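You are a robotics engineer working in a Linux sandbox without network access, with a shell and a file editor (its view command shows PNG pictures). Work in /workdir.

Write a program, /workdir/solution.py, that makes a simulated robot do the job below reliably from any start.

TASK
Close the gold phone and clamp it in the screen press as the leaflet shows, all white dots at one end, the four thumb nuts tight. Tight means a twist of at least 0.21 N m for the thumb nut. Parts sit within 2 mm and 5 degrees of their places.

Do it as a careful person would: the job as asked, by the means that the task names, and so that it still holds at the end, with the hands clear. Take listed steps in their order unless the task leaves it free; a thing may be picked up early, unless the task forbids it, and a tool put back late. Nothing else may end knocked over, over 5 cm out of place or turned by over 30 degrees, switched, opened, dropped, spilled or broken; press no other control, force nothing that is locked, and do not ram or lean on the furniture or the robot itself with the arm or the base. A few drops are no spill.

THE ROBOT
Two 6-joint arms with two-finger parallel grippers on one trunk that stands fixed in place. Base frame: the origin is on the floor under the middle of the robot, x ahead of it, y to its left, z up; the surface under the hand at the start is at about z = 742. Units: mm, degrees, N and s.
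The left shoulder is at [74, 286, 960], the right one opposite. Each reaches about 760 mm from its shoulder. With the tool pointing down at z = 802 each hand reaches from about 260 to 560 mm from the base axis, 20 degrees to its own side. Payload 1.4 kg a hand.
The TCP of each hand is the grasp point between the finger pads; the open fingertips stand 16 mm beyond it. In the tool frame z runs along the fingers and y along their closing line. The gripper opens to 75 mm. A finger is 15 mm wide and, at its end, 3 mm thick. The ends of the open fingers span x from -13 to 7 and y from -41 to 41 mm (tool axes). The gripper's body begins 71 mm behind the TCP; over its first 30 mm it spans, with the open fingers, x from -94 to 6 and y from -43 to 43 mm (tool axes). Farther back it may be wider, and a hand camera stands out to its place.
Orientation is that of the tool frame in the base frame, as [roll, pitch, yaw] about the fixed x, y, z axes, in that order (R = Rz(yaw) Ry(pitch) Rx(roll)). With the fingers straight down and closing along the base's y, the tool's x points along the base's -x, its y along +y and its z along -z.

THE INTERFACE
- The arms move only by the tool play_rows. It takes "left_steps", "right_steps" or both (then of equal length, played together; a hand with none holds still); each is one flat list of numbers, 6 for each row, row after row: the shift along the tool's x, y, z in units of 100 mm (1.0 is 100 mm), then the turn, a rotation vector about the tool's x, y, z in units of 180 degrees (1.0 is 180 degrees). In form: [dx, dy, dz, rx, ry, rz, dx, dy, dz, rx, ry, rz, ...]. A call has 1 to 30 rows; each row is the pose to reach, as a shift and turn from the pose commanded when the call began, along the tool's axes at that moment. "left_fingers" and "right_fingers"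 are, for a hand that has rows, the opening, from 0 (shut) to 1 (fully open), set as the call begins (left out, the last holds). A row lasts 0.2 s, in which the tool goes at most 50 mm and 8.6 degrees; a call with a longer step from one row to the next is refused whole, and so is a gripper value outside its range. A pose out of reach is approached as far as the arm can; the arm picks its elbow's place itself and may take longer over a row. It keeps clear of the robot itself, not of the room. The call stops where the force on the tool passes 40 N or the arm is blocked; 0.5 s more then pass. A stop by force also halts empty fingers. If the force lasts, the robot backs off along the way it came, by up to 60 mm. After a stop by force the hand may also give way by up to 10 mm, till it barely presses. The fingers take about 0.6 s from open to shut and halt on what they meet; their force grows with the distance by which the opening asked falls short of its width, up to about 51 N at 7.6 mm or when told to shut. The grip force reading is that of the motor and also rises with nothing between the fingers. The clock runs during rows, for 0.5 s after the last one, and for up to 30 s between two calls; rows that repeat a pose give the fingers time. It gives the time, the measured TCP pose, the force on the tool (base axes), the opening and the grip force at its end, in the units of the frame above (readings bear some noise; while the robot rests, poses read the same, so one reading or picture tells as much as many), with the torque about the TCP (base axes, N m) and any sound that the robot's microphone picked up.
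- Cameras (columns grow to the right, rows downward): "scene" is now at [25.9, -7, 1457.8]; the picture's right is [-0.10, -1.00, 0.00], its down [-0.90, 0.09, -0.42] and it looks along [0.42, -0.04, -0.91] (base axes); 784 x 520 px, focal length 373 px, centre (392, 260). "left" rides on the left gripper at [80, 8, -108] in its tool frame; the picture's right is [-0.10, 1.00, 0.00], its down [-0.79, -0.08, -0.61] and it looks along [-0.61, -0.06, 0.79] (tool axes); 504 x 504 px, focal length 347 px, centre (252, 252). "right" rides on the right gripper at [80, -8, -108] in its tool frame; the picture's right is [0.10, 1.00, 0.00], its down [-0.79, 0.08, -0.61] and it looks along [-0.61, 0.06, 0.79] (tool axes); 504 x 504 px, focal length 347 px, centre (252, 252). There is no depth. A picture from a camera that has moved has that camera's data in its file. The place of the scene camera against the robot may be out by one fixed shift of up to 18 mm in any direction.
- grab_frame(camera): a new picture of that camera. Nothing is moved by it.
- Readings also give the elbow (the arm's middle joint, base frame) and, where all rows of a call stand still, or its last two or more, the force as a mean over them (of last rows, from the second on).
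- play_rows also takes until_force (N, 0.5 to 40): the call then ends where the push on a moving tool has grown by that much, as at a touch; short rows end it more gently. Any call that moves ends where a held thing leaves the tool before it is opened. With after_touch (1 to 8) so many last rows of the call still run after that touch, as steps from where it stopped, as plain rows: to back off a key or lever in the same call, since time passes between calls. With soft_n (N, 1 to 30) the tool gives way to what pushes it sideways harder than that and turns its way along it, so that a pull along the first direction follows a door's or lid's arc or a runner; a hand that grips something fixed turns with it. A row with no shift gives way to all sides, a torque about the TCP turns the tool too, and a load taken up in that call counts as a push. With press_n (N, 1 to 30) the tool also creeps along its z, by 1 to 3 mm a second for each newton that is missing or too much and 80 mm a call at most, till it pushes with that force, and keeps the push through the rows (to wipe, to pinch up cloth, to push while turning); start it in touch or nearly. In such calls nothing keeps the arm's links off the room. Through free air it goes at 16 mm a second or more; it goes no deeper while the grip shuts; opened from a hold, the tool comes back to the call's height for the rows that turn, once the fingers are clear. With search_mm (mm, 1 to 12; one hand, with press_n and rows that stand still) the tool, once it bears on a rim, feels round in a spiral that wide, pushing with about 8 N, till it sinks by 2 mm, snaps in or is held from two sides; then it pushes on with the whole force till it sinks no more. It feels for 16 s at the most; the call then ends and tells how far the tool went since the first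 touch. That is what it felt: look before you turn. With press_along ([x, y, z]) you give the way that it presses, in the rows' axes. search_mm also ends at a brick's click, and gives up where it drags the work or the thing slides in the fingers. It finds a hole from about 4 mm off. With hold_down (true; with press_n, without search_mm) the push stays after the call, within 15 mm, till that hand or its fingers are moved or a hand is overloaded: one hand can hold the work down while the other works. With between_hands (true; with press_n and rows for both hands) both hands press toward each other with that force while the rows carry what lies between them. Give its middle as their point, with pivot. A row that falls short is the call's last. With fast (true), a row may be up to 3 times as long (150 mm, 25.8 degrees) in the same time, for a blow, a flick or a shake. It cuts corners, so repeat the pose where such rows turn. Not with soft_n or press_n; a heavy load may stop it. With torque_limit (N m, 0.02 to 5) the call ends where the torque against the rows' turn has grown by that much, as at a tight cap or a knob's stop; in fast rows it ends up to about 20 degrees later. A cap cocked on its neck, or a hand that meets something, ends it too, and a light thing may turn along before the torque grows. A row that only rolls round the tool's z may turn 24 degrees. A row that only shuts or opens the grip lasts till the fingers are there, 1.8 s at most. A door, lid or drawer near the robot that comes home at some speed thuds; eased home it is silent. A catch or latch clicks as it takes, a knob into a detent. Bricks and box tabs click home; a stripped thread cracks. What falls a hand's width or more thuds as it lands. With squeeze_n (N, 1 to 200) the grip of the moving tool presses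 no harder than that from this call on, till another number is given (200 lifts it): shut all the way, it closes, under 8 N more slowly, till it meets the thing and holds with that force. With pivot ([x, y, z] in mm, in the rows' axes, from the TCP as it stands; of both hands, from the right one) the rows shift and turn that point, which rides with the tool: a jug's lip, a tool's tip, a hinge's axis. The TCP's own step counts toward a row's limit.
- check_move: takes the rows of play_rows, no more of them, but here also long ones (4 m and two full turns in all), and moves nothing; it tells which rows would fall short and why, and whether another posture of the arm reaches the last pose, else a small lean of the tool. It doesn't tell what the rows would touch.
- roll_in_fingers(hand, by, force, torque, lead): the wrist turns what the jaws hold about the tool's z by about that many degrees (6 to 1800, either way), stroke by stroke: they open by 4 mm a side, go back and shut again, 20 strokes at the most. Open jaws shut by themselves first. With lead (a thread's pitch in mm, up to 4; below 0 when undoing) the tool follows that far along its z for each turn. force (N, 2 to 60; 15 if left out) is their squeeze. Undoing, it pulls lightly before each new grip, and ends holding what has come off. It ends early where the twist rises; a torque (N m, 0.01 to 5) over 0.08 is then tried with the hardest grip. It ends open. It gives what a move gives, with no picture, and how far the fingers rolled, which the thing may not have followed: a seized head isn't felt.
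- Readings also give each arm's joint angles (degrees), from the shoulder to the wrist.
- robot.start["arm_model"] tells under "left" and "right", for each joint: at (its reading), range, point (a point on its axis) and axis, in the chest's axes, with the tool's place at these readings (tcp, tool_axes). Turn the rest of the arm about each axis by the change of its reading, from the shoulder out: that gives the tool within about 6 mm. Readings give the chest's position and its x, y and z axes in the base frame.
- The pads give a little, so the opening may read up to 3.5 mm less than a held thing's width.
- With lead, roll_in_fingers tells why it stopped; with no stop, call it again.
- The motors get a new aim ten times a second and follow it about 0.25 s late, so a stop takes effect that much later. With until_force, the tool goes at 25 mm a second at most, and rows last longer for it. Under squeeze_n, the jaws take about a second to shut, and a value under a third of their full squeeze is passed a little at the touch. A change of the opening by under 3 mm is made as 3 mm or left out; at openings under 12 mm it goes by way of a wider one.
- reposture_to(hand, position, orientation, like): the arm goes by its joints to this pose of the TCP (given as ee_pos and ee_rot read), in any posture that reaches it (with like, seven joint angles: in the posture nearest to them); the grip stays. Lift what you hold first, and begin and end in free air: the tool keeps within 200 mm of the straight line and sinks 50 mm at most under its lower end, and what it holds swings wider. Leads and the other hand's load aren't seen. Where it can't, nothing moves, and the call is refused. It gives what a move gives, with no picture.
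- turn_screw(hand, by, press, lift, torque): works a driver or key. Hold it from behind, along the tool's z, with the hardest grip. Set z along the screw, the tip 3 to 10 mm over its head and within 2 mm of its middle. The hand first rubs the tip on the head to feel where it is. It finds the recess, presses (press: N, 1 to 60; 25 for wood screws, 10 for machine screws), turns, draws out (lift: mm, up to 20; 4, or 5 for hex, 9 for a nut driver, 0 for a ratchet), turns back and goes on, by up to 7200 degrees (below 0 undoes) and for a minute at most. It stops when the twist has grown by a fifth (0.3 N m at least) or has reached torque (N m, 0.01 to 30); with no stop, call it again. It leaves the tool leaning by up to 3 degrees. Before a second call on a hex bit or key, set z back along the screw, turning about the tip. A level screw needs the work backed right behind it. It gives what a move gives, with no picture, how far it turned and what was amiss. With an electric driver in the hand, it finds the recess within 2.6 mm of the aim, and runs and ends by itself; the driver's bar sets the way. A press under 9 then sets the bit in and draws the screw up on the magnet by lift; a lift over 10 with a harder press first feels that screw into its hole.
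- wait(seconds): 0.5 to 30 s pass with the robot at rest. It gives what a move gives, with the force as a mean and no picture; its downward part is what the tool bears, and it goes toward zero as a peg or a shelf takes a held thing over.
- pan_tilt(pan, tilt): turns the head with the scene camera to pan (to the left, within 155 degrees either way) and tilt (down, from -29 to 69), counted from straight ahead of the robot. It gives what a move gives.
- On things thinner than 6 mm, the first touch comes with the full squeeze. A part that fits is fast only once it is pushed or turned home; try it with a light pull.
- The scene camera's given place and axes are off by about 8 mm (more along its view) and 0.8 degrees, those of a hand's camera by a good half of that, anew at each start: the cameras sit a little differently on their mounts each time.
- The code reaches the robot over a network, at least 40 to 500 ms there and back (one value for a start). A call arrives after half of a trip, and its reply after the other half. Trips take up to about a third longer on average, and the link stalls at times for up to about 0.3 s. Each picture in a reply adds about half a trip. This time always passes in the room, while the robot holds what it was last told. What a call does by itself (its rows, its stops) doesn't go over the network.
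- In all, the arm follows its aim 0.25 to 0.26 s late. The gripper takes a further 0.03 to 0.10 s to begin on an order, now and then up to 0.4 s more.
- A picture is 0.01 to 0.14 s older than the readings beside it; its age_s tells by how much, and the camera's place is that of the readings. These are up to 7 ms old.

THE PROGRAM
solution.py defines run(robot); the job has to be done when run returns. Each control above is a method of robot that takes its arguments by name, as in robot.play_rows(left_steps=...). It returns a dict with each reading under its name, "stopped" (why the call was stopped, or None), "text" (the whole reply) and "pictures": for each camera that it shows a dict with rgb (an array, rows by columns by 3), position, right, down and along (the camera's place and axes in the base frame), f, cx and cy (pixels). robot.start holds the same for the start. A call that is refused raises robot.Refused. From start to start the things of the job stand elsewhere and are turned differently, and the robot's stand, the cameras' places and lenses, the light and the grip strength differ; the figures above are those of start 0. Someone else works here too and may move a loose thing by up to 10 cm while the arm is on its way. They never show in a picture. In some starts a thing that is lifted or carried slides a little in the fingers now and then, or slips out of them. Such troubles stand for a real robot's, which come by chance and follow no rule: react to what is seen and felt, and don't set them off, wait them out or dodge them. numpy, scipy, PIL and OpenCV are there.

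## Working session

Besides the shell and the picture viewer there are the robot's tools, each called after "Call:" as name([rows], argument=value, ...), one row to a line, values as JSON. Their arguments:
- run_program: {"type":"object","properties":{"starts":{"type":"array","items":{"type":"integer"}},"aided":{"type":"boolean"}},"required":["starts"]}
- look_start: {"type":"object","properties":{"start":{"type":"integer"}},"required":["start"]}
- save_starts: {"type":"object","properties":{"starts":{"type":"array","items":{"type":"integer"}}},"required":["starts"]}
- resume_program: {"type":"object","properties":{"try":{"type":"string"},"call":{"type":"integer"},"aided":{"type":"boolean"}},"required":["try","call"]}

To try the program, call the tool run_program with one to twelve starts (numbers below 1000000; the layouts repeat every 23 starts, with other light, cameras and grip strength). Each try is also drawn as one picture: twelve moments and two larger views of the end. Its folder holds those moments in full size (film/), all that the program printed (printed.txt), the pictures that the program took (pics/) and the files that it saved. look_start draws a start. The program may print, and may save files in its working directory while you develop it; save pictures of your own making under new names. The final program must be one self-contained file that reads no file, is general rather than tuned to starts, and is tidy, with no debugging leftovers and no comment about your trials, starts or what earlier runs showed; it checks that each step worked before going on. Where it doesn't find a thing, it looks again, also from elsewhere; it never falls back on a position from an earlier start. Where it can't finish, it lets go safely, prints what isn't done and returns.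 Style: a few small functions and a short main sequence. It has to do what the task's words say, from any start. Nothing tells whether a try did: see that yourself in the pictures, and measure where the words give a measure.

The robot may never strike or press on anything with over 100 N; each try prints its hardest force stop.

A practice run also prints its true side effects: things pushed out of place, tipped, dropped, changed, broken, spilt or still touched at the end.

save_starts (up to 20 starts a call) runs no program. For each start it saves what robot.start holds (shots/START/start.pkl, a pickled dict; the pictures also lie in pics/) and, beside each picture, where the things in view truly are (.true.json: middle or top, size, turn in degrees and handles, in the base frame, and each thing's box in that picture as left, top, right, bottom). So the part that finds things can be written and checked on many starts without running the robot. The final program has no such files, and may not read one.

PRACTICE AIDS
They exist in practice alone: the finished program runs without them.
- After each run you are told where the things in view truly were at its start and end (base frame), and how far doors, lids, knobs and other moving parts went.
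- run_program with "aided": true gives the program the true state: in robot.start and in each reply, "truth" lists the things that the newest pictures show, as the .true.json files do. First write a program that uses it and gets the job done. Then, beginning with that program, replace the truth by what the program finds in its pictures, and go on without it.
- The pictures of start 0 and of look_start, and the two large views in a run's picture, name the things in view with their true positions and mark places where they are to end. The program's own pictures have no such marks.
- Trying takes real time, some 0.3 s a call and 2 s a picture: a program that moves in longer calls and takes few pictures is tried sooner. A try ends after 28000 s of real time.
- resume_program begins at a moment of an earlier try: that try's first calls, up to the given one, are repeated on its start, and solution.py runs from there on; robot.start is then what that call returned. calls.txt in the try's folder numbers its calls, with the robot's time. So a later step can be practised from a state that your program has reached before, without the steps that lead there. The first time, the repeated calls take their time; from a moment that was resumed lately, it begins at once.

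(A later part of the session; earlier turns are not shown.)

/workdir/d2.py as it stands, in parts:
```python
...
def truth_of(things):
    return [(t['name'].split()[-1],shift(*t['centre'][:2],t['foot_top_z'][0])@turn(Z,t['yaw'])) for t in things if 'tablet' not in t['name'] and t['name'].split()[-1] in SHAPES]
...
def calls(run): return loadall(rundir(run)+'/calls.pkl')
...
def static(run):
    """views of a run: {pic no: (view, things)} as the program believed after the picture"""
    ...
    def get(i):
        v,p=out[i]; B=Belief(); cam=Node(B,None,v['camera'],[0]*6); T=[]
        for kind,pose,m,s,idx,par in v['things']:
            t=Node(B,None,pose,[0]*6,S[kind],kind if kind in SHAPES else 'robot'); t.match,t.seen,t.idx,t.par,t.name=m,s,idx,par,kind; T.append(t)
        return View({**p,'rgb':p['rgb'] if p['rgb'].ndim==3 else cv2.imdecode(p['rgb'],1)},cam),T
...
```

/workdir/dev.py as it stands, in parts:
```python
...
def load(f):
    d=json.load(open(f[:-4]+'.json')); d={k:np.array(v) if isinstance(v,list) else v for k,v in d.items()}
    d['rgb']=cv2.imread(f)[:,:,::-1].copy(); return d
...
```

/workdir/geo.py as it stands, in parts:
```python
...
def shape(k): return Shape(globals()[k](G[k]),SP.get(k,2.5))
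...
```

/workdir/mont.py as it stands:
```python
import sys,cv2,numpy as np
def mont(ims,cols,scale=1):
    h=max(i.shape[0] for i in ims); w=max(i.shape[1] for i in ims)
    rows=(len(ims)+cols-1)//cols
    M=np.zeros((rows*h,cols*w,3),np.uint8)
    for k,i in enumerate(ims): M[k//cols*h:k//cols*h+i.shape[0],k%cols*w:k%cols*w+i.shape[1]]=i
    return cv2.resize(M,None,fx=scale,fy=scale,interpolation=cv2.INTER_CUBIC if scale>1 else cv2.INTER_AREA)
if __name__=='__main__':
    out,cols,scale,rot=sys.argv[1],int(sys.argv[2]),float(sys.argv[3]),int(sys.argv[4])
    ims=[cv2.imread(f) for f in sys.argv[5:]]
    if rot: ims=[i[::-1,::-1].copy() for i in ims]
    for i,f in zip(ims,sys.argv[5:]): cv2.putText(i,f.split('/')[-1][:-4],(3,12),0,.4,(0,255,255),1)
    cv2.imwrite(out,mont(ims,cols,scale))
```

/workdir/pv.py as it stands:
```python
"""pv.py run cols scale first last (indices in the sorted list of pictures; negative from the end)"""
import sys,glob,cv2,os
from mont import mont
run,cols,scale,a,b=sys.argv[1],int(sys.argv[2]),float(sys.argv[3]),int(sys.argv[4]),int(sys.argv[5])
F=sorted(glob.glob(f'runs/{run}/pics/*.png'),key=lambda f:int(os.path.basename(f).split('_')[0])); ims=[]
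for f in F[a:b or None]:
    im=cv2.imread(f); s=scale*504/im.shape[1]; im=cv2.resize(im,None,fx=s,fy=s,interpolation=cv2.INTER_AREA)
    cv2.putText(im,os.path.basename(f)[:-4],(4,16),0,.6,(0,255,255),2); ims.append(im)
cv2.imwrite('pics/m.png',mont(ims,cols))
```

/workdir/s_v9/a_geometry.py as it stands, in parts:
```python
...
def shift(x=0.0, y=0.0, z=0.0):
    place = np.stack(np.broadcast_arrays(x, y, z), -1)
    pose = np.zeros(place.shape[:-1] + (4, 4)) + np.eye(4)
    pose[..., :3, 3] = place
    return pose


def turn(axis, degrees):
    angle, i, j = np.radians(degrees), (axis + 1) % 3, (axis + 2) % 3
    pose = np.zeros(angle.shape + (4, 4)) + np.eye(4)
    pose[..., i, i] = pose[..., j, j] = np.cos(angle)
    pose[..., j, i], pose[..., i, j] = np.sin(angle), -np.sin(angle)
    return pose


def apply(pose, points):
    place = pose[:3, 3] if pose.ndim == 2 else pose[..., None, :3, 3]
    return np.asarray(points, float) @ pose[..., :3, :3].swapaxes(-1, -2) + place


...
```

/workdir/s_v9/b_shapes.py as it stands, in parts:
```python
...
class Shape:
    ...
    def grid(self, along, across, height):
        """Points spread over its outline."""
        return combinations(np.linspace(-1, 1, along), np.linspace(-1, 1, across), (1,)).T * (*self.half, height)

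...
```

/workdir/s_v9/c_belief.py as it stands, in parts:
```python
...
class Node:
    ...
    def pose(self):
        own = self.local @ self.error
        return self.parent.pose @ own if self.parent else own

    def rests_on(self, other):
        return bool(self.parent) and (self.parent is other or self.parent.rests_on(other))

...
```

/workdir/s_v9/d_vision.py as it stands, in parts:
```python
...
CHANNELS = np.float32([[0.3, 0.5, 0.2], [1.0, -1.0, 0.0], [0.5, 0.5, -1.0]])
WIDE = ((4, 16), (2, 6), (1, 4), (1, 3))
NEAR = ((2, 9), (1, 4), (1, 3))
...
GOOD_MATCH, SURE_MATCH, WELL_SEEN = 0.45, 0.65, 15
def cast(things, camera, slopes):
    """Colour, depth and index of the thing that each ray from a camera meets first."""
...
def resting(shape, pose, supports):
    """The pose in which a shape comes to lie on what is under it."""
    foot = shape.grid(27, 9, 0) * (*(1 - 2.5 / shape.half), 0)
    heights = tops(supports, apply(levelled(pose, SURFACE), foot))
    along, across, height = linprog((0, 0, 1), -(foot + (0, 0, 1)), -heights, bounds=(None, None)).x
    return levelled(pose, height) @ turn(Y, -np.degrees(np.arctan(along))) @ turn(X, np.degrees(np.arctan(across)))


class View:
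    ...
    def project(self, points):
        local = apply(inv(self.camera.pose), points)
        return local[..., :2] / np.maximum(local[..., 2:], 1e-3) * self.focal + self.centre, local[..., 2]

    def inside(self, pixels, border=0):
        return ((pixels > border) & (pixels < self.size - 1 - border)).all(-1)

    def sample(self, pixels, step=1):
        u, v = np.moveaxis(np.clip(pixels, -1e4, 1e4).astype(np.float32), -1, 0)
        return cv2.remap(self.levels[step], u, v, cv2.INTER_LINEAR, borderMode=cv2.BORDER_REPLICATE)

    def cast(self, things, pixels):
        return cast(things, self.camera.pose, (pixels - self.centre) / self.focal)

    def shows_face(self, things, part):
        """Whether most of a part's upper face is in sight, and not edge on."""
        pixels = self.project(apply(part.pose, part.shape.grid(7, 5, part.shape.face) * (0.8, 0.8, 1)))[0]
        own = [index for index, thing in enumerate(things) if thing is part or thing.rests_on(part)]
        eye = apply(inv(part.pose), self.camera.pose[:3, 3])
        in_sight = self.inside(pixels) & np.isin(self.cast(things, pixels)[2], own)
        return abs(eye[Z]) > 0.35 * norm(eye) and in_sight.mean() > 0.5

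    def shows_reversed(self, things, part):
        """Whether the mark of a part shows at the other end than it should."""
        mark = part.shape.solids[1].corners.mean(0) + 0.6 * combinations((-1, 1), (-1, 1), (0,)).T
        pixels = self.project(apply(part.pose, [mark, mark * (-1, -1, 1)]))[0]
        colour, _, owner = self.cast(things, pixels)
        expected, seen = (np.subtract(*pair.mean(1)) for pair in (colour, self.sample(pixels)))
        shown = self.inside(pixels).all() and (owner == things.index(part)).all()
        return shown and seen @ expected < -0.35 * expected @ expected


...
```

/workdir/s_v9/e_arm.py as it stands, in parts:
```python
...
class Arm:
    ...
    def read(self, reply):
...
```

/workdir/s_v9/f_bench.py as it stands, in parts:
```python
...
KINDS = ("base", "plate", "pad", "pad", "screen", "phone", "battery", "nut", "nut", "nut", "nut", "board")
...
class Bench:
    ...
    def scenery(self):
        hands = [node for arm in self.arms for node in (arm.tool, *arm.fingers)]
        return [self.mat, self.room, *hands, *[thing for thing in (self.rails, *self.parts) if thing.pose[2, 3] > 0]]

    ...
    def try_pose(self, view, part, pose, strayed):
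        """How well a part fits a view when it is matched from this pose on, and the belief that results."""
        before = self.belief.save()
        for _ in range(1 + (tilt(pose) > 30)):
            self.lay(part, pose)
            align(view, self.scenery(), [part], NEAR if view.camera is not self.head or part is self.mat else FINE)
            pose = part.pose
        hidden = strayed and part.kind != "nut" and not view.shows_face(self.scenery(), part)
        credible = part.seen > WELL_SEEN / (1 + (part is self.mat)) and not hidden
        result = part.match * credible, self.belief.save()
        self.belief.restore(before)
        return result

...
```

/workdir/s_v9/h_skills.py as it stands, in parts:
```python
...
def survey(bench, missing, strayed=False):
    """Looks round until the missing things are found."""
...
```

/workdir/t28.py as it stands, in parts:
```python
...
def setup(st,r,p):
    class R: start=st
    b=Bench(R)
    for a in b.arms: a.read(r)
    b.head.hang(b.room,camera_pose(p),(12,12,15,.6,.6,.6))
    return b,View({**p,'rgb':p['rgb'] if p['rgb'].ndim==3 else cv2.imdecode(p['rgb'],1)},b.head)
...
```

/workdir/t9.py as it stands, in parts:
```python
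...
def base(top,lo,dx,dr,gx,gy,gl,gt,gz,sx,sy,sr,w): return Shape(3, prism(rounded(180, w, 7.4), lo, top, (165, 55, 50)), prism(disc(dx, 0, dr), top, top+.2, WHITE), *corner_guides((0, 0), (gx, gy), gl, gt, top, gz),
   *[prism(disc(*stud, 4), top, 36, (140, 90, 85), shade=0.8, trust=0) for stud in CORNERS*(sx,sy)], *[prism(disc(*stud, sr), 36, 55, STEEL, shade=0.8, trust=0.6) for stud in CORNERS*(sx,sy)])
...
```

```bash
cd /workdir; cat d2.py | head -70; sed -n 1,130p s/b_shapes.py; ls -d runs/*/ | wc -l; ls runs/053_start23 | head -20; ls runs | sed 's/_.*//' | uniq -c | tr '\n' ' '; ls shots | wc -l; grep -l firstpics *.py
```

```text
import json,pickle,glob,time,sys,os
from mont import mont
for _f in sorted(glob.glob('/workdir/s/[a-y]_*.py')): exec(compile(open(_f).read(),_f,'exec'))
np.set_printoptions(precision=2,suppress=True,linewidth=200)
def campose(p):
    U,_,V=np.linalg.svd(np.stack([p['right'],p['down'],p['along']],1)); return from_axes(U@V,p['position'])
def draw(view,things,wanted=None,scale=2,crop=None):
    im=cv2.resize(view.rgb[:,:,::-1].astype(np.uint8),None,fx=scale,fy=scale,interpolation=cv2.INTER_CUBIC)
    E=Edges(view,things,wanted or [t for t in things if len(t.shape.samples)],1,3)
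    if len(E.owner):
      off,q=E.nearest(np.zeros(len(E.owner)),1)
      for p,o,qq in zip((E.pixels+.5)*scale,off,q):
        cv2.circle(im,(int(p[0]),int(p[1])),0 if scale<3 else 1,(0,255,0) if abs(o)<1.3 and qq>.5 else (255,0,255),-1)
    if crop: im=im[int(crop[2]*scale):int(crop[3]*scale),int(crop[0]*scale):int(crop[1]*scale)].copy()
    return im
def truth_of(things):
    return [(t['name'].split()[-1],shift(*t['centre'][:2],t['foot_top_z'][0])@turn(Z,t['yaw'])) for t in things if 'tablet' not in t['name'] and t['name'].split()[-1] in SHAPES]
def loadall(f):
    out=[]
    with open(f,'rb') as h:
        while True:
            try: out.append(pickle.load(h))
            except Exception: return out
def rundir(run): return sorted(glob.glob(f'/workdir/runs/{run}*'))[0] if not os.path.isdir(f'/workdir/runs/{run}') else f'/workdir/runs/{run}'
def calls(run): return loadall(rundir(run)+'/calls.pkl')
def dev_log(*a): print(*['%.2f'%x if isinstance(x,float) else x for x in a])
def dev_view(*a): pass
def dev_mark(*a): pass
exec('def dev_find'+open('/workdir/devhead.py').read().split('def dev_find')[1])
def static(run):
    """views of a run: {pic no: (view, things)} as the program believed after the picture"""
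    C={c[3]:c for c in calls(run)}; out={}
    S=dict(SHAPES,palm=PALM,deck=DECK,**{'f1':FINGERS[1],'f-1':FINGERS[-1]})
    for v in loadall(rundir(run)+'/views.pkl'):
        k=v['call']
        while C[k][0]!='grab_frame': k-=1
        out[v['pic']]=(v,list(C[k][2]['pictures'].values())[0])
    def get(i):
        v,p=out[i]; B=Belief(); cam=Node(B,None,v['camera'],[0]*6); T=[]
        for kind,pose,m,s,idx,par in v['things']:
            t=Node(B,None,pose,[0]*6,S[kind],kind if kind in SHAPES else 'robot'); t.match,t.seen,t.idx,t.par,t.name=m,s,idx,par,kind; T.append(t)
        return View({**p,'rgb':p['rgb'] if p['rgb'].ndim==3 else cv2.imdecode(p['rgb'],1)},cam),T
    get.keys=list(out); get.raw=out
    return get
def meas(r,side): return from_axes(Rotation.from_euler('xyz',r[side+'_ee_rot'],degrees=True).as_matrix(),r[side+'_ee_pos'])
def chain(run,side):
    C=calls(run); cmd=meas(C[0][2],side); out=[]; q=joints_for(side,cmd)
    for name,kw,r,n in C[1:]:
        if name=='play_rows' and side+'_steps' in kw:
            rows=np.reshape(kw[side+'_steps'],(-1,6))*np.repeat((100,180),3)
            P=np.array([cmd]+[cmd@from_twist(x) for x in rows]); cmd=P[-1]
            if 'now the measured' in r['text']: cmd=meas(r,side)
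            out.append(dict(n=n,Q=joints_for(side,P),q0=q,q=joints_for(side,meas(r,side)),r=r,kw=kw)); q=out[-1]['q']
        elif 'now the measured' in r.get('text',''): cmd=meas(r,side)
    return out
def torques(side,q,r):
    L=list(itertools.accumulate(link_steps(side,q),np.matmul)); p=L[-1][:3,3]
    F,M=np.array(r[side+'_wrist_force']),np.array(r[side+'_torque'])
    return np.array([L[k+1][:3,AXES[k]]@(M+np.cross(p-L[k+1][:3,3],F)/1000) for k in range(6)])
def fineq(r,side='left'):
    j=np.array(r[side+'_joint angles']); s=-1 if side=='left' else 1
    q=np.array([s*j[0],j[1],j[3]-13.76,j[4]+13.76,s*(j[5]-90),s*j[6]]); T=tool_pose(side,q)
    J=np.array([to_twist(inv(T)@tool_pose(side,q+.01*e))/.01 for e in np.eye(6)]).T
    return q+np.linalg.solve(J.T@J+np.eye(6),J.T@to_twist(inv(T)@meas(r,side)))
def plot(series,out='/workdir/pics/m.png',w=1500,h=170):
    ims=[]
    for name,Y in series:
        Y=np.array(Y,float); im=np.full((h,w,3),255,np.uint8); lo,hi=Y.min(),Y.max(); sc=(h-14)/(hi-lo+1e-9)
        cv2.line(im,(0,int(h-7+lo*sc)),(w,int(h-7+lo*sc)),(200,200,200)); cv2.line(im,(0,h-1),(w,h-1),(0,0,0))
        for y,c in zip(Y,[(255,0,0),(0,0,255),(0,160,0),(0,0,0)]):


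# ---------------------------------------------------------------- shapes

class Solid:
    """A convex body of one colour. Upright faces are darker by `shade`; `trust` weighs its edges."""

    def __init__(self, corners, colour, shade=0.65, trust=1.0):
        self.corners, self.colour, self.shade, self.trust = np.array(corners, float), colour, shade, trust
        hull = ConvexHull(self.corners)
        self.planes, face = np.unique(hull.equations.round(6) + 0.0, axis=0, return_inverse=True)
        face, normals = face.ravel(), self.planes[:, :3]
        self.edges = [(*self.corners[np.delete(hull.simplices[i], k)], normals[face[i]], normals[face[j]])
                      for i, near in enumerate(hull.neighbors) for k, j in enumerate(near) if face[i] < face[j]]

    def colours(self, up):
        return np.outer(self.shade + (1 - self.shade) * np.abs(self.planes[:, :3] @ up), self.colour)

    def samples(self, spacing):
        """Rows of point, edge direction, the two face normals and weight."""
        printed = np.ptp(self.corners[:, 2]) < 0.25
        for a, b, one, other in self.edges:
            length = norm(b - a)
            if self.trust and length > 0.3 and not (printed and max(one[2], other[2]) < 0.9):
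                count, weight = max(1, round(length / spacing)), self.trust * min(1, length / spacing)
                for k in range(count):
                    yield [*(a + (b - a) * (k + 0.5) / count), *((b - a) / length), *one, *other, weight]


class Shape:
    """Solids that move as one: the main body, the mark that tells its ends apart, and the rest."""

    def __init__(self, spacing, *solids):
        self.solids = solids
        self.samples = np.array([row for solid in solids for row in solid.samples(spacing)]).reshape(-1, 13)
        self.half, self.face = solids[0].corners.max(0)[:2], solids[0].corners[:, 2].max()
        self.top = max(solid.corners[:, 2].max() for solid in solids)

    def grid(self, along, across, height):
        """Points spread over its outline."""
        return combinations(np.linspace(-1, 1, along), np.linspace(-1, 1, across), (1,)).T * (*self.half, height)

    def foot(self, pose, along, across):
        """Points spread over the side that is down at a pose."""
        return self.grid(along, across, self.top * (tilt(pose) > 110))

    def upturned(self):
        return shift(z=self.top) @ turn(X, 180.0)


def prism(outline, low, high, colour, **look):
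    return Solid([(x, y, z) for x, y in outline for z in (low, high)], colour, **look)


def box(x0, x1, y0, y1):
    return np.array([(x0, y0), (x1, y0), (x1, y1), (x0, y1)], float)


def disc(x, y, radius, step=30):
    angle = np.radians(np.arange(0, 360, step))
    return np.stack([x + radius * np.cos(angle), y + radius * np.sin(angle)], 1)


def rounded(length, width, radius):
    angle = np.radians([90 * corner + 30 * k for corner in range(4) for k in range(4)])
    middles = np.repeat(CORNERS, 4, 0) * (np.array([length, width]) / 2 - radius)
    return middles + radius * np.stack([np.cos(angle), np.sin(angle)], 1)


def rim(outer, inner, low, high, colour, **look):
    return [prism([outer[k - 1], outer[k], inner[k], inner[k - 1]], low, high, colour, **look)
            for k in range(len(outer))]


def corner_guides(middle, half, leg, thick, low, high):
    x, y = half
    legs = box(x, x + thick, y - leg, y + thick), box(x - leg, x, y, y + thick)
    return [prism(one * corner + middle, low, high, BLACK, shade=0.9) for corner in CORNERS for one in legs]


def finger(side):
    tip = [(x, y, 16) for x in (7, -5) for y in (0, 2)]
    knee = [(6.5, 0, -11), (6.5, 7.3, -11), (-25, 0.8, -11), (-25, 7, -11)]
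    root = [(6.5, 3, -61), (6.5, 24, -61), (6.5, 24, -52), (-70, 3, -45), (-70, 24, -45), (-70, 3, -61)]
    return Shape(1.5, Solid(np.array(tip + knee) * (1, side, 1), CHARCOAL, shade=1),
                 Solid(np.array(knee + root) * (1, side, 1), CHARCOAL, shade=1, trust=0.3))


BLACK, CHARCOAL, WHITE, STEEL, BRASS = (30, 30, 30), (45, 45, 45), (220, 218, 210), (170, 170, 170), (170, 130, 55)
CORNERS = np.array([(1, 1), (-1, 1), (-1, -1), (1, -1)])
STUDS, STUD_TOP, GUIDE_TOP, RAIL_HEIGHT = CORNERS * (72.0, 45.0), 55.0, 24.0, 7.0
BOARD_POCKET, BATTERY_POCKET = (-39.0, -3.0), (20.0, 0.0)
SHAPES = {
    "mat": Shape(10, prism(box(-175, 175, -277.5, 277.5), -2, 0, (105, 105, 105), shade=0.8, trust=0.3),
                 prism(box(-205, 440, -308, 295), -30, -2, WHITE, trust=0)),
    "base": Shape(3, prism(rounded(179.7, 121.5, 7.4), 3, 16, (165, 55, 50)),
                  prism(disc(-79, 0, 7.4), 16, 16.2, WHITE),
                  *corner_guides((0, 0), (62.9, 29.8), 16, 3.4, 16, GUIDE_TOP),
                  *[prism(disc(*stud, 4), 16, 36, (140, 90, 85), shade=0.8, trust=0) for stud in STUDS],
                  *[prism(disc(*stud, 4), 36, STUD_TOP, STEEL, shade=0.8, trust=0.6) for stud in STUDS]),
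    "plate": Shape(3, prism(box(-84, 84, -56, 56), 0, 5, (190, 190, 195), shade=0.55),
                   prism(disc(0, 0, 14), 12, 27, CHARCOAL),
                   *[prism(disc(*stud, 5), 5, 5.1, CHARCOAL) for stud in STUDS]),
    "pad": Shape(2.5, prism(rounded(123.8, 57.8, 6.5), 1.1, 5, (235, 95, 45), shade=0.75)),
    "screen": Shape(2.5, prism(rounded(123.8, 57.7, 6.4), 1.2, 3, (42, 42, 42), shade=0.9, trust=0.6),
                    prism(disc(-56, 18, 3.3), 3, 3.1, WHITE, trust=3),
                    prism(box(-57, -55.1, -5.6, 5.6), 3, 3.1, (150, 150, 150), trust=2)),
    "phone": Shape(2.5, prism(rounded(123.5, 57.5, 7), 1, 1.1, (150, 125, 85), trust=0),
                   prism(disc(-52.1, 22.1, 3.15), 1.3, 1.5, WHITE),
                   *rim(rounded(124, 58, 7), rounded(120.4, 54.4, 5.2), 1.2, 6.4, (200, 170, 115),
                        shade=0.42, trust=0.6),
                   prism(rounded(116, 49.7, 3), 1.1, 1.3, (85, 85, 87), trust=0.3),
                   *corner_guides(BOARD_POCKET, (15.5, 18.5), 7, 1.6, 1.3, 2.2),
                   *corner_guides(BATTERY_POCKET, (34.6, 17.5), 10, 1.6, 1.3, 2.2)),
    "battery": Shape(2, prism(box(-33.6, 33.6, -16.8, 16.8), 1.1, 2.7, STEEL, trust=0),
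                     prism(box(21.6, 30.3, -14.9, 14.9), 4, 4.1, (60, 120, 205)),
                     prism(box(-27.9, 33.7, -16.9, 16.9), 0.7, 4, (175, 175, 178), shade=0.55),
                     prism(box(-34, -27.9, -17, 17), 1, 2.8, (205, 135, 55), shade=0.85)),
    "nut": Shape(1.5, prism(disc(0, 0, 13.8, 15), 5, 15, BRASS, shade=0.6),
                 prism(disc(0, 0, 4.2), -0.1, 15.1, (30, 22, 10), trust=0.7),
                 prism(disc(0, 0, 7.5), 0, 5, BRASS, shade=0.7, trust=0.7)),
    "board": Shape(1.5, prism(box(-14.85, 14.85, -17.9, 17.9), 0.3, 2.3, (35, 85, 50), shade=0.75),
                   prism(box(8.45, 13.7, -7.2, 7.2), 2.3, 2.5, (200, 110, 45)),
                   prism(box(-13, 5.1, -16.15, 16.15), 2.3, 4, (150, 148, 142), shade=0.5)),
    "rails": Shape(3, *[prism(box(x - 3, x + 3, -25, 25), 0, RAIL_HEIGHT, CHARCOAL, trust=0) for x in (40, -40)]),
}
SYMMETRY = {"pad": 180, "plate": 180, "nut": 8}
FINGERS = {side: finger(side) for side in (1, -1)}
PALM = Shape(1, prism(box(-94, 9, -90, 90), -100, -55, CHARCOAL, trust=0))
DECK = Shape(1, prism(box(-200, 178, -455, 455), 870, 895, CHARCOAL, trust=0))
199
calls.pkl
calls.txt
film
film.png
log.txt
mark_1011.pkl
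mark_1037.pkl
mark_1059.pkl
mark_1075.pkl
mark_1113.pkl
mark_1157.pkl
mark_1182.pkl
mark_1202.pkl
mark_1232.pkl
mark_1271.pkl
mark_1289.pkl
mark_1302.pkl
mark_1321.pkl
mark_1325.pkl
mark_137.pkl
      1 002       1 004       1 005       1 006       1 007       1 008       3 009       1 010       1 011       1 012       1 013       1 014       1 015       1 016       1 017       1 018       2 019       6 020       2 021       4 022       6 023       1 024       1 025       1 026       8 027      10 028      10 029       1 030      10 031      12 032       1 033       1 034       1 035       1 036       1 037      12 038       1 039       1 040       1 041       1 042      12 043      12 044       1 045       1 046       1 047       6 048       6 049      12 050       1 051       1 052       8 053      12 054      11 055       2 056 23
t28.py
```

```bash
cd /workdir; cat > t56.py <<'E'
"""hue of pad and base faces in logged views"""
from d2 import *
runs=[os.path.basename(d) for p in sys.argv[2:] for d in sorted(glob.glob(f'runs/{p}_start*'))]
rows=[]
for run in runs:
    try: g=static(run)
    except Exception as e: print(run,e); continue
    for k in g.keys:
        v,p=g.raw[k]
        if k>75 or (k>10 and k%3): continue
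        view,T=g(k)
        for t in T:
            if t.kind in('pad','base') and t.match>.75 and t.seen>15:
                px=view.project(apply(t.pose,t.shape.grid(7,5,t.shape.face)*(.8,.8,1)))[0]
                ok=view.inside(px)&(view.cast(T,px)[2]==T.index(t))
                if ok.sum()>=10:
                    c=np.median(view.sample(px[None])[0][ok],0); raw=np.median(view.rgb[tuple(px[ok].round().astype(int).T[::-1])],0)
                    rows.append((run,k,t.kind,view.size[0]>600,*c,*raw))
pickle.dump(rows,open(sys.argv[1],'wb'))
E
(python3 t56.py h1.pkl 042 043 027 053 & python3 t56.py h2.pkl 031 037 028 030; wait); python3 - <<'E'
import pickle,numpy as np
R=pickle.load(open('h1.pkl','rb'))+pickle.load(open('h2.pkl','rb'))
np.set_printoptions(precision=1,suppress=True,linewidth=200)
for kind in('pad','base'):
    r=[x for x in R if x[2]==kind]; A=np.array([x[4:] for x in r]); ang=np.degrees(np.arctan2(A[:,2],A[:,1]))
    q=(0,.5,2,10,50,90,98,99.5,100)
    print(kind,len(r),'angle',np.percentile(ang,q),'\n  bright',np.percentile(A[:,0],q),'\n  yellow',np.percentile(A[:,2],q),'\n g-b/(g+b)',100*np.percentile((A[:,2]-A[:,1]/2)/A[:,0],q))
E
```

```text
pad 1027 angle [36.2 37.8 39.2 39.8 40.4 41.1 41.7 42.  58. ] 
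  bright [ 51.3  61.   67.6  81.1 106.7 128.5 139.1 145.7 163.1] 
  yellow [ 45.7  52.2  61.7  72.4  92.4 107.5 114.1 117.2 120.2] 
 g-b/(g+b) [12.5 23.  30.7 34.  36.  37.7 39.2 40.3 43.6]
base 876 angle [25.8 28.3 29.9 30.4 31.  31.6 32.4 33.9 37.2] 
  bright [ 41.4  44.8  51.6  59.6  76.2  94.8 105.8 112.7 139.5] 
  yellow [ 6.4 19.6 26.1 34.4 44.8 55.6 61.4 64.1 70.5] 
 g-b/(g+b) [-0.5  2.5  5.5  7.9 10.1 11.7 12.7 15.1 19.8]
```

```bash
cd /workdir; python3 - <<'E'
p='s/d_vision.py'; s=open(p).read()
old=s[s.index("    def shows_face(self"):s.index("    def shows_reversed(self")]
new='''    def face_pixels(self, part):
        return self.project(apply(part.pose, part.shape.grid(7, 5, part.shape.face) * (0.8, 0.8, 1)))[0]

    def shows_face(self, things, part):
        """Whether most of a part's upper face is in sight, and not edge on. That of a pad has to be orange."""
        pixels, eye = self.face_pixels(part), apply(inv(part.pose), self.camera.pose[:3, 3])
        own = [index for index, thing in enumerate(things) if thing is part or thing.rests_on(part)]
        in_sight = self.inside(pixels) & np.isin(self.cast(things, pixels)[2], own)
        if part.kind == "pad":
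            in_sight &= self.sample(pixels[None])[0] @ ORANGE_OVER_RED > 2
        return abs(eye[Z]) > 0.35 * norm(eye) and in_sight.mean() > 0.5

    def shows_twin(self, things, part):
        """Whether a part takes the place in the picture of another one of its kind."""
        others = [thing for thing in things if thing is not part]
        twins = [index for index, thing in enumerate(others) if thing.kind == part.kind]
        return np.isin(self.cast(others, self.face_pixels(part))[2], twins).mean() > 0.7

'''
s=s.replace(old,new)
s=s.replace("WIDE = ((4, 16)","ORANGE_OVER_RED = (0, -0.7, 1)\nWIDE = ((4, 16)")
open(p,'w').write(s)
p='s/f_bench.py'; s=open(p).read()
old='''        credible = part.seen > WELL_SEEN / (1 + (part is self.mat)) and not hidden
'''
new='''        mistaken = hidden or view.shows_twin(self.scenery(), part)
        credible = part.seen > WELL_SEEN / (1 + (part is self.mat)) and not mistaken
'''
assert old in s; s=s.replace(old,new); open(p,'w').write(s)
E
cat t28.py; grep -n "pic " runs/056_start134/log.txt | awk '{print $1,$4}' | uniq | tail -42 | tr '\n' ';'; ./lg.sh 056_start125 | grep -v "misfit\|held\|strokes\|behind" | cut -c1-130 | head -70
```

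```text
from rp import *
import d2
d2.dev_log=d2.dev_find=lambda *a:0
def first_pics():
    if os.path.exists('firstpics.pkl'): return pickle.load(open('firstpics.pkl','rb'))
    out=[]
    for d in sorted(glob.glob('runs/0[23]*_start*')):
        if not os.path.exists(d+'/calls.pkl'): continue
        with open(d+'/calls.pkl','rb') as h:
            C=[pickle.load(h) for _ in range(7)]
        if C[0][2].get('time_s'): continue
        k=[i for i,c in enumerate(C) if c[0]=='grab_frame']
        if k: out.append((d[5:],C[0][2],C[k[0]-1][2],C[k[0]][2]['pictures']['scene']))
    pickle.dump(out,open('firstpics.pkl','wb')); return out
def setup(st,r,p):
    class R: start=st
    b=Bench(R)
    for a in b.arms: a.read(r)
    b.head.hang(b.room,camera_pose(p),(12,12,15,.6,.6,.6))
    return b,View({**p,'rgb':p['rgb'] if p['rgb'].ndim==3 else cv2.imdecode(p['rgb'],1)},b.head)
if __name__=='__main__':
  for run,st,r,p in first_pics():
    b,v=setup(st,r,p); G=b.guesses(v,b.mat,(450,100,SURFACE),300,False); res=[]
    for lk,pose in G:
        m,bel=b.try_pose(v,b.mat,pose,False); s=bel[1][b.belief.nodes.index(b.mat)]; res.append((m+lk,m,lk,s['local']@s['error']))
    _,m0,lk0,P0=max(res,key=lambda x:x[0]); best=(m0,P0)
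    if m0<0.9:
      for dx,dy in ((0,0),(0,25),(0,-25),(0,50),(0,-50),(25,0),(-25,0)):
        m,bel=b.try_pose(v,b.mat,P0@shift(dx,dy),False); s=bel[1][b.belief.nodes.index(b.mat)]
        if m>best[0]: best=(m,s['local']@s['error'])
      print(run,'%.2f %.2f -> %.2f'%(lk0,m0,best[0]),to_twist(inv(P0)@best[1]).round(0)[[0,1,5]],[(round(float(x[2]),2),round(float(x[1]),2)) for x in res])
620:[340 72;621:[340 72;628:[347 73;659:[347 73;663:[350 74;664:[350 74;694:[357 75;695:[357 75;703:[364 76;737:[364 76;741:[367 77;742:[367 77;767:[374 78;768:[374 78;775:[381 79;809:[381 79;813:[384 80;814:[384 80;838:[391 81;839:[391 81;849:[398 82;884:[398 82;888:[401 83;889:[401 83;914:[408 84;915:[408 84;922:[415 85;956:[415 85;960:[418 86;961:[418 86;986:[425 87;987:[425 87;994:[432 88;1028:[432 88;1032:[435 89;1033:[435 89;1057:[442 90;1058:[442 90;1065:[449 91;1100:[449 91;1104:[452 92;1105:[452 92;[5 10s] found mat [457.1 121.62 742. ] 44.84 0.01 0.89 1.44 3
[5 10s] found base [510.1 150.81 742. ] 58.43 0.00 0.96 1.82 3
[5 10s] found plate [429.38 325.63 742.08] -46.43 0.27 0.99 1.50 2
[5 10s] found pad [352.29 72.99 742. ] -54.92 0.00 1.00 2.04 2
[5 10s] found pad [240.64 181.1 742. ] -42.80 0.00 1.00 1.72 2
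[5 10s] found screen [677.55 23.78 748.95] 46.40 0.80 0.90 1.71 4
[5 10s] found phone [623.02 84.5 742. ] 44.66 0.01 0.70 1.06 3
[5 10s] found battery [476.69 -85.24 742. ] -140.80 0.00 0.97 1.82 3
[5 10s] found nut [427.51 -10.11 742. ] -4.01 0.00 1.00 1.89 4
[5 10s] found nut [353.16 193.37 742. ] -4.02 0.00 1.00 1.88 4
[5 10s] found nut [553.03 -92.68 742. ] -3.99 0.00 0.99 1.85 3
[5 10s] found nut [568.4 3.81 742. ] -4.04 0.00 0.97 1.83 2
[5 10s] found board [ 521.6 -142.67 742. ] 42.63 0.00 0.84 1.37 3
[30 76s] MARK calibrated
[30 76s] plan pad left direct off -0 az 180 lean 0 0.01 0.03 0.04 [-40. 46. 79. 55. 2. 15.] [-24. 55. 58. 68. 2. 98.]
[31 80s] vantage 0.05 300.00 0.00 100.00 0.00
[58 128s] MARK pad
[58 128s] plan phone right via off -42 az 180 lean 40 1.09 0.03 3.56 [ 31. 70. 38. 32. -11. -6.] [ 51. 34. 111. -5. -7. -2.]
[60 138s] vantage 0.78 40.00 36.00 100.00 0.00
[75 166s] second look [0.88, 0.60] [0.87, 0.65]
[83 185s] plan phone left direct off 0 az -0 lean 0 0.01 0.03 0.04 [-43. 37. 96. 48. 2. 77.] [-24. 54. 57. 69. 2. 98.]
[85 190s] vantage 0.00 240.00 0.00 100.00 0.00
[109 237s] MARK phone
[109 237s] plan board right via off -2 az 180 lean 8 0.03 0.03 1.57 [ 18. 60. 50. 62. -5. -22.] [48. 51. 68. 53. 0. 22.]
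[111 245s] vantage 0.65 60.00 0.00 70.00 0.00
[129 280s] plan board left direct off 0 az -0 lean 0 0.01 0.03 0.04 [-48. 40. 91. 50. 2. 102.] [-29. 54. 58. 69. 2. 93.]
[131 286s] vantage 0.09 220.00 0.00 100.00 0.00
[153 327s] MARK board
[153 327s] plan battery right via off 2 az -0 lean 8 0.01 0.03 1.56 [26. 55. 60. 56. -4. -9.] [55. 52. 65. 55. 1. 30.]
[155 336s] vantage 0.25 40.00 12.00 100.00 0.00
[172 370s] plan battery left direct off 0 az -0 lean 0 0.01 0.03 0.04 [-35. 35. 100. 46. 2. -64.] [-22. 55. 57. 69. 2. 100.]
[174 376s] vantage 0.09 40.00 0.00 100.00 0.00
[201 428s] MARK battery
[201 428s] plan screen right via off -58 az 180 lean 40 1.59 0.03 4.32 [ 22. 74. 29. 40. -18. -15.] [ 51. 32. 115. -7. -8. -3.]
[203 438s] vantage 0.82 40.00 36.00 100.00 0.00
[213 457s] second look [0.49, 0.86] [0.50, 0.86]
[216 466s] second look [0.54, 0.94] [0.63, 0.93]
[219 472s] second look [0.34, 0.93] [0.40, 0.92]
[221 477s] plan screen left direct off 0 az -0 lean 0 0.01 0.03 0.04 [-43. 37. 96. 48. 2. 77.] [-24. 54. 57. 69. 2. 97.]
[223 482s] vantage 0.00 240.00 0.00 100.00 0.00
[273 571s] MARK screen
[273 571s] plan pad left direct off 18 az 180 lean 8 0.13 0.03 0.55 [-37. 31. 110. 48. 1. 6.] [-29. 53. 59. 68. -6. 93.]
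[274 573s] vantage 0.26 320.00 -12.00 100.00 0.00
[294 610s] MARK pad
[294 610s] plan plate left direct off -0 az -90 lean 8 0.01 0.10 0.12 [ 5. 36. 93. 45. -4. -38.] [-19. 56. 48. 69. 3. 12.]
[295 613s] vantage 0.03 40.00 0.00 100.00 0.00
[304 632s] MARK trouble
[313 648s] plan plate left direct off -0 az -90 lean 8 0.13 0.10 0.31 [ 4. 36. 95. 43. -4. -38.] [-19. 56. 48. 69. 3. 12.]
[314 651s] vantage 0.03 40.00 0.00 100.00 0.00
[344 704s] MARK plate
[344 704s] plan nut left direct off -0 az -105 lean 0 0.01 0.01 0.02 [ -36. 56. 58. 66. 2. -106.] [ -3. 45. 68. 68. 2. -107.]
[345 707s] vantage 0.16 60.00 0.00 100.00 0.00
[358 734s] second look [0.63] [0.63]
[360 737s] second look [0.63] [0.63]
[374 761s] MARK nut
[407 854s] MARK run down
[407 854s] plan nut left direct off -0 az -105 lean 0 0.01 0.11 0.16 [-13. 29. 110. 42. 2. -83.] [-33. 60. 38. 82. 2. 104.]
[408 855s] vantage 0.09 80.00 0.00 100.00 0.00
[420 884s] second look [0.50, 0.91] [0.50, 0.91]
[422 888s] second look [0.48, 0.90] [0.49, 0.90]
[436 911s] second look [0.54, 0.92] [0.54, 0.92]
[440 917s] second look [0.51, 0.92] [0.51, 0.95]
[452 937s] second look [0.50, 0.89] [0.50, 0.89]
[456 943s] second look [0.52, 0.94] [0.52, 0.95]
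[462 952s] second look [0.56, 0.90] [0.55, 0.89]
[465 958s] MARK nut
[505 1067s] MARK run down
[505 1067s] plan nut right direct off -6 az -165 lean 24 0.14 0.01 0.46 [22. 55. 61. 40. 3. 15.] [47. 55. 49. 51. -1. 8.]
[507 1075s] vantage 0.53 20.00 12.00 100.00 0.00
[518 1098s] MARK trouble
```

```bash
cd /workdir; cat > t57.py <<'E'
"""first survey on saved first pictures, against the truth"""
from t28 import *
def firsts():
    for d in sorted(glob.glob('runs/0[2345]*_start*'),reverse=True):
        if not os.path.exists(d+'/calls.pkl'): continue
        with open(d+'/calls.pkl','rb') as h:
            try: C=[pickle.load(h) for _ in range(7)]
            except Exception: continue
        if C[0][2].get('time_s'): continue
        k=[i for i,c in enumerate(C) if c[0]=='grab_frame']
        if k and C[k[0]][2].get('truth'): yield d[5:],C[0][2],C[k[0]-1][2],C[k[0]][2]['pictures']['scene'],C[k[0]][2]['truth']
seen=set();n=0
for run,st,r,p,tr in firsts():
    s=run.split('start')[1]
    if s in seen: continue
    seen.add(s)
    if len(seen)%2!=int(sys.argv[1]): continue
    b,v=setup(st,r,p); d2.views=lambda *a:[v]; msg=''
    try: survey(b,[b.mat,*b.parts])
    except Trouble as e: msg=str(e)
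    T=truth_of(tr); off=b.base.pose[:2,3]-[P for k,P in T if k=='base'][0][:2,3]
    bad=[(k,P[:2,3].round()) for k,P in T if k in KINDS and min(norm(q.pose[:2,3]-off-P[:2,3]) for q in b.parts if q.kind==k)>12]
    n+=1
    if msg or bad: print(run,msg,bad,flush=True)
print(n,'done')
E
(OMP_NUM_THREADS=1 timeout 560 python3 t57.py 0 & OMP_NUM_THREADS=1 timeout 560 python3 t57.py 1; wait); ls runs/055_start125/pics/*.png | sort -t/ -k4 -n | grep -n "336_scene\|559_scene"
```

```text
053_start31 not found: nut [('nut', array([212., 239.]))]
053_start32 not found: phone [('phone', array([654.,  39.]))]
053_start23 not found: board [('board', array([ 487., -309.]))]
048_start0 not found: board [('board', array([ 487., -309.]))]
043_start69 not found: board [('board', array([ 487., -309.]))]
032_start46 not found: board [('board', array([ 487., -309.]))]
46 done
46 done
71:runs/055_start125/pics/336_scene.png
109:runs/055_start125/pics/559_scene.png
```

```bash
cd /workdir; for r in 053_start31 053_start32 053_start23; do grep "not found" runs/$r/log.txt | head -2; done; python3 pv.py 055_start125 8 0.38 66 114
```

```text
[523 850s] not found nut [460.61  64.13 741.99] -4.65 0.03 0.00 1.15 1
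[530 863s] not found nut [460.68  64.12 741.99] -4.64 0.03 0.00 1.15 7
[5 8s] not found phone [   0.    0. -742.] 0.00 0.00 0.00 0.75 3
[5 8s] not found board [   0.    0. -742.] 0.00 0.00 0.00 0.85 1
[8 29s] not found board [   0.    0. -742.] 0.00 0.00 0.00 0.85 1
```

View /workdir/pics/m.png

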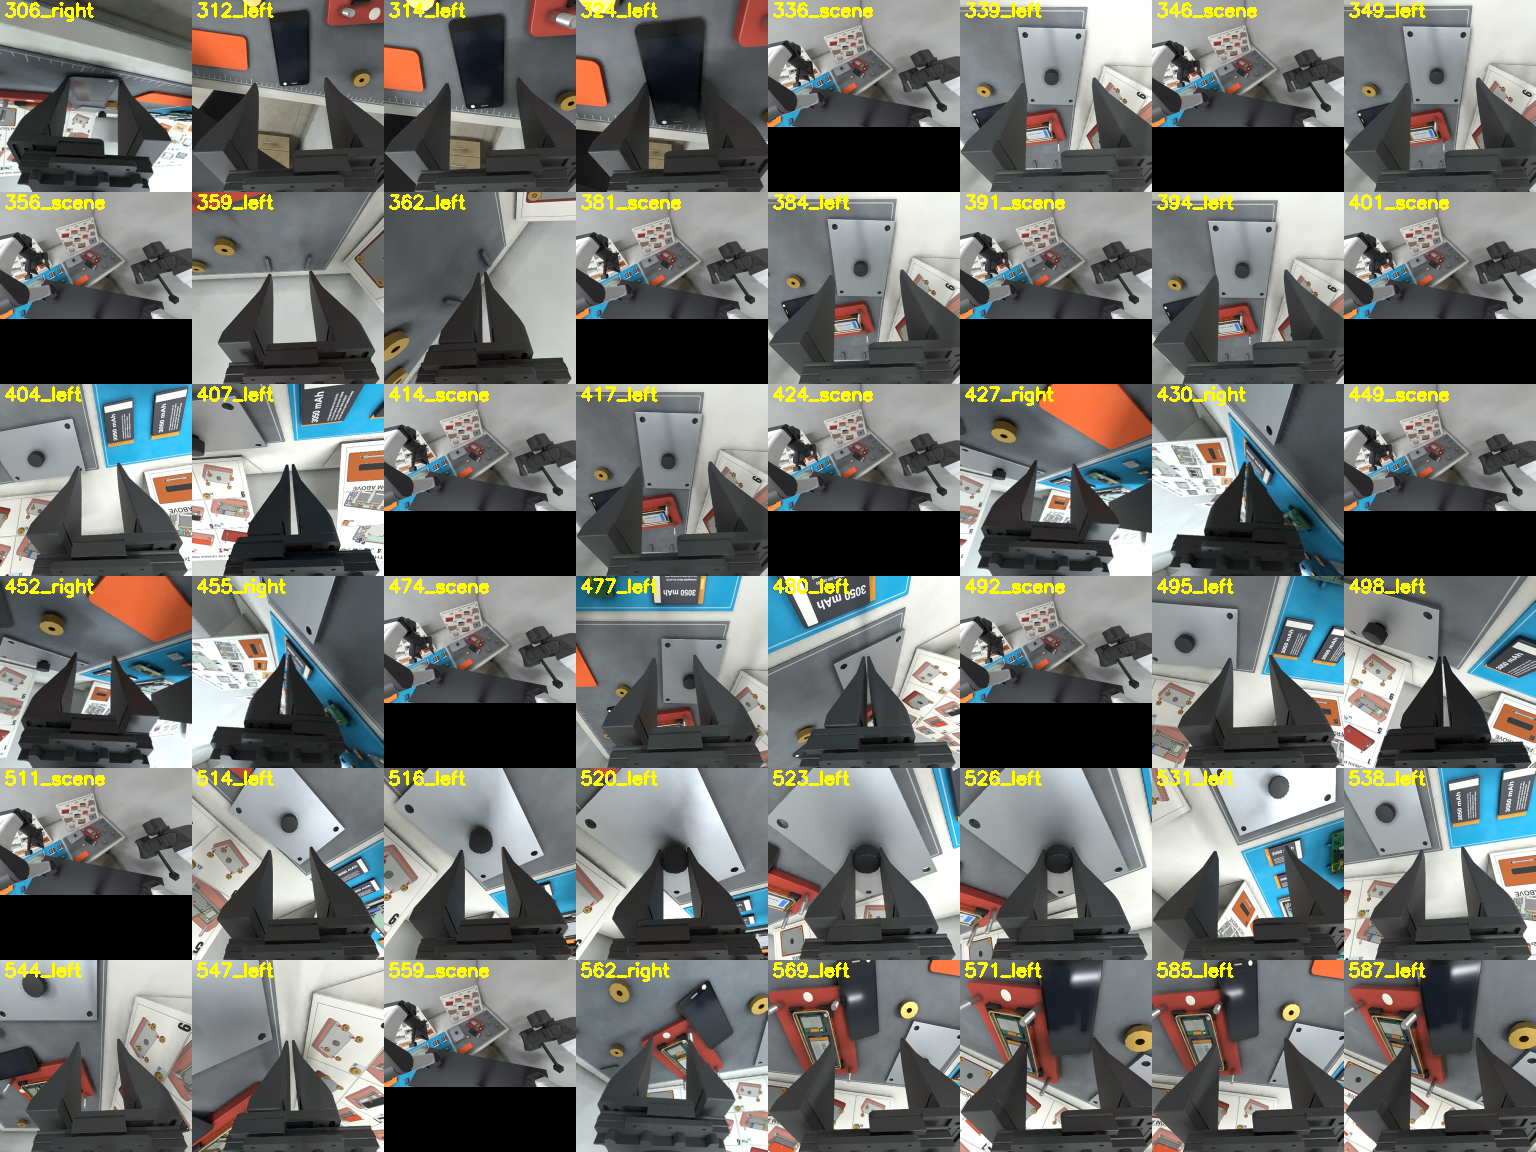

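```bash
cd /workdir; cat > t58.py <<'E'
"""with/without test on true parts and on parts put at empty places"""
from d2 import *
def gain(view,T,t,m):
    px=view.project(apply(t.pose,t.shape.grid(14,10,t.shape.face)*(m,m,1)))[0]
    px=px[view.inside(px)]
    if len(px)<10: return np.nan
    seen=view.sample(px[None])[0]; rest=[x for x in T if x is not t and x.par!=t.idx]
    a,_,o=view.cast(T,px); b=view.cast(rest,px)[0]
    ok=np.array([x.kind!='robot' for x in T]+[False])[o]
    if (o==T.index(t)).sum()<.5*140/m/m: return np.nan
    f=lambda c:1-((c[ok]*seen[ok]).sum()/norm(c[ok])/norm(seen[ok]))**2
    return np.log(f(b)/f(a))
if __name__=='__main__':
  runs=[os.path.basename(d) for p in sys.argv[2:] for d in sorted(glob.glob(f'runs/{p}_start*'))]
  rows=[]; rng=np.random.default_rng(0)
  for run in runs:
    try: g=static(run)
    except Exception as e: print(run,e); continue
    for k in g.keys:
        v,p=g.raw[k]
        if k>75 or (k>10 and k%3): continue
        view,T=g(k)
        for t in T:
            if t.kind in KINDS and t.match>.6 and t.seen>15 and t.par==0:
                eye=apply(inv(t.pose),view.camera.pose[:3,3])
                if abs(eye[2])<.35*norm(eye): continue
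                rows.append((run,k,t.kind,view.size[0]>600,1,gain(view,T,t,1.3),gain(view,T,t,1.6)))
                if t.kind=='base': continue
                old=t.local
                for _ in range(5):
                    d=rng.normal(0,120,2); P=shift(*d)@old@turn(Z,rng.uniform(0,360)); x,y,_=apply(inv(T[0].pose),P[:3,3])
                    if norm(d)>2*norm(t.shape.half) and abs(x)<175 and abs(y)<277:
                        t.local=resting(t.shape,P,[x for x in T if x is not t and x.kind!='robot'])
                        rows.append((run,k,t.kind,view.size[0]>600,0,gain(view,T,t,1.3),gain(view,T,t,1.6)))
                t.local=old
  pickle.dump(rows,open(sys.argv[1],'wb'))
E
cat > t59.py <<'E'
import pickle,numpy as np
R=pickle.load(open('h1.pkl','rb'))+pickle.load(open('h2.pkl','rb'))
np.set_printoptions(precision=2,suppress=True,linewidth=200)
for col in (5,6):
 for kind in('base','plate','pad','screen','phone','battery','board','nut'):
  for head in(1,0):
    P,N=(np.array([x[col] for x in R if x[2]==kind and x[3]==head and x[4]==c and np.isfinite(x[col])]) for c in(1,0))
    print(col,kind,head,len(P),'true',np.percentile(P,(0,2,10,50)),'pass %.2f'%(P>0).mean(),'| false',len(N),*([np.percentile(N,(50,90,98,100)),'pass %.2f'%(N>0).mean()] if len(N) else []))
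E
export OMP_NUM_THREADS=1; (timeout 560 python3 t58.py h1.pkl 042 043 053 & timeout 560 python3 t58.py h2.pkl 031 037 030; wait); python3 t59.py
```

```text
5 base 1 53 true [0.91 1.   1.14 2.1 ] pass 1.00 | false 0
5 base 0 204 true [1.18 1.47 1.69 2.09] pass 1.00 | false 0
5 plate 1 58 true [0.73 0.76 0.92 1.13] pass 1.00 | false 21 [-1.66 -0.94 -0.74 -0.71] pass 0.00
5 plate 0 85 true [-0.28 -0.03  0.16  0.62] pass 0.96 | false 34 [-1.84 -0.97 -0.84 -0.75] pass 0.00
5 pad 1 85 true [1.9  2.11 2.8  3.11] pass 1.00 | false 107 [-2.76 -1.56 -1.09 -0.75] pass 0.00
5 pad 0 338 true [0.61 2.32 2.66 3.12] pass 1.00 | false 303 [-2.48 -1.35 -0.96 -0.66] pass 0.00
5 screen 1 56 true [0.18 0.21 0.43 0.77] pass 1.00 | false 50 [-2.11 -1.61 -1.3  -1.19] pass 0.00
5 screen 0 103 true [-1.03 -0.74 -0.44  0.3 ] pass 0.73 | false 73 [-2.   -1.43 -1.16 -0.89] pass 0.00
5 phone 1 31 true [-0.78 -0.7  -0.41 -0.27] pass 0.13 | false 41 [-1.56 -1.21 -1.09 -1.05] pass 0.00
5 phone 0 147 true [-1.05 -0.69 -0.41 -0.01] pass 0.49 | false 143 [-1.86 -1.16 -0.91 -0.6 ] pass 0.00
5 battery 1 49 true [0.11 0.18 0.42 0.67] pass 1.00 | false 112 [-2.18 -1.32 -1.04 -0.16] pass 0.00
5 battery 0 245 true [0.35 0.83 1.23 1.73] pass 1.00 | false 426 [-2.13 -1.01 -0.21  0.54] pass 0.02
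5 board 1 31 true [-0.84 -0.81 -0.63 -0.08] pass 0.26 | false 63 [-2.11 -1.21 -0.82 -0.7 ] pass 0.00
5 board 0 191 true [-0.72 -0.4   0.18  0.8 ] pass 0.95 | false 348 [-2.46 -1.44 -0.71 -0.27] pass 0.00
5 nut 1 231 true [0.01 0.76 1.07 1.36] pass 1.00 | false 639 [-2.72 -1.55 -0.98  0.03] pass 0.00
5 nut 0 877 true [-0.33  0.78  1.34  2.1 ] pass 0.99 | false 1709 [-2.69 -1.42 -0.72 -0.14] pass 0.00
6 base 1 57 true [1.22 1.26 1.33 2.03] pass 1.00 | false 0
6 base 0 226 true [0.54 1.21 1.42 1.96] pass 1.00 | false 0
6 plate 1 58 true [0.63 0.74 0.86 1.01] pass 1.00 | false 21 [-1.4  -0.73 -0.57 -0.51] pass 0.00
6 plate 0 89 true [-0.41 -0.17 -0.06  0.3 ] pass 0.82 | false 36 [-1.52 -0.92 -0.68 -0.52] pass 0.00
6 pad 1 86 true [1.83 2.19 2.98 3.37] pass 1.00 | false 108 [-2.4  -1.2  -0.91 -0.83] pass 0.00
6 pad 0 348 true [0.59 2.08 2.87 3.8 ] pass 1.00 | false 321 [-2.16 -1.17 -0.85 -0.37] pass 0.00
6 screen 1 56 true [0.48 0.5  0.54 0.81] pass 1.00 | false 50 [-1.82 -1.36 -1.2  -0.82] pass 0.00
6 screen 0 103 true [-0.94 -0.79 -0.52  0.18] pass 0.67 | false 78 [-1.62 -1.18 -1.01 -0.67] pass 0.00
6 phone 1 31 true [-0.95 -0.93 -0.71 -0.56] pass 0.03 | false 41 [-1.43 -0.9  -0.74 -0.71] pass 0.00
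6 phone 0 149 true [-0.68 -0.59 -0.38 -0.01] pass 0.49 | false 147 [-1.59 -1.   -0.81 -0.43] pass 0.00
6 battery 1 49 true [0.2  0.33 0.44 0.91] pass 1.00 | false 111 [-1.81 -1.15 -0.81  0.03] pass 0.01
6 battery 0 243 true [0.42 0.71 1.03 1.76] pass 1.00 | false 414 [-1.78 -0.83 -0.25  0.24] pass 0.00
6 board 1 31 true [-0.83 -0.78 -0.34 -0.02] pass 0.45 | false 63 [-1.48 -0.97 -0.69 -0.55] pass 0.00
6 board 0 195 true [-0.54 -0.37  0.41  1.01] pass 0.96 | false 351 [-1.98 -1.15 -0.51 -0.26] pass 0.00
6 nut 1 231 true [0.01 0.68 0.9  1.12] pass 1.00 | false 639 [-2.32 -1.35 -0.84 -0.04] pass 0.00
6 nut 0 907 true [-0.22  0.7   1.14  1.87] pass 1.00 | false 1763 [-2.37 -1.27 -0.69 -0.12] pass 0.00
```

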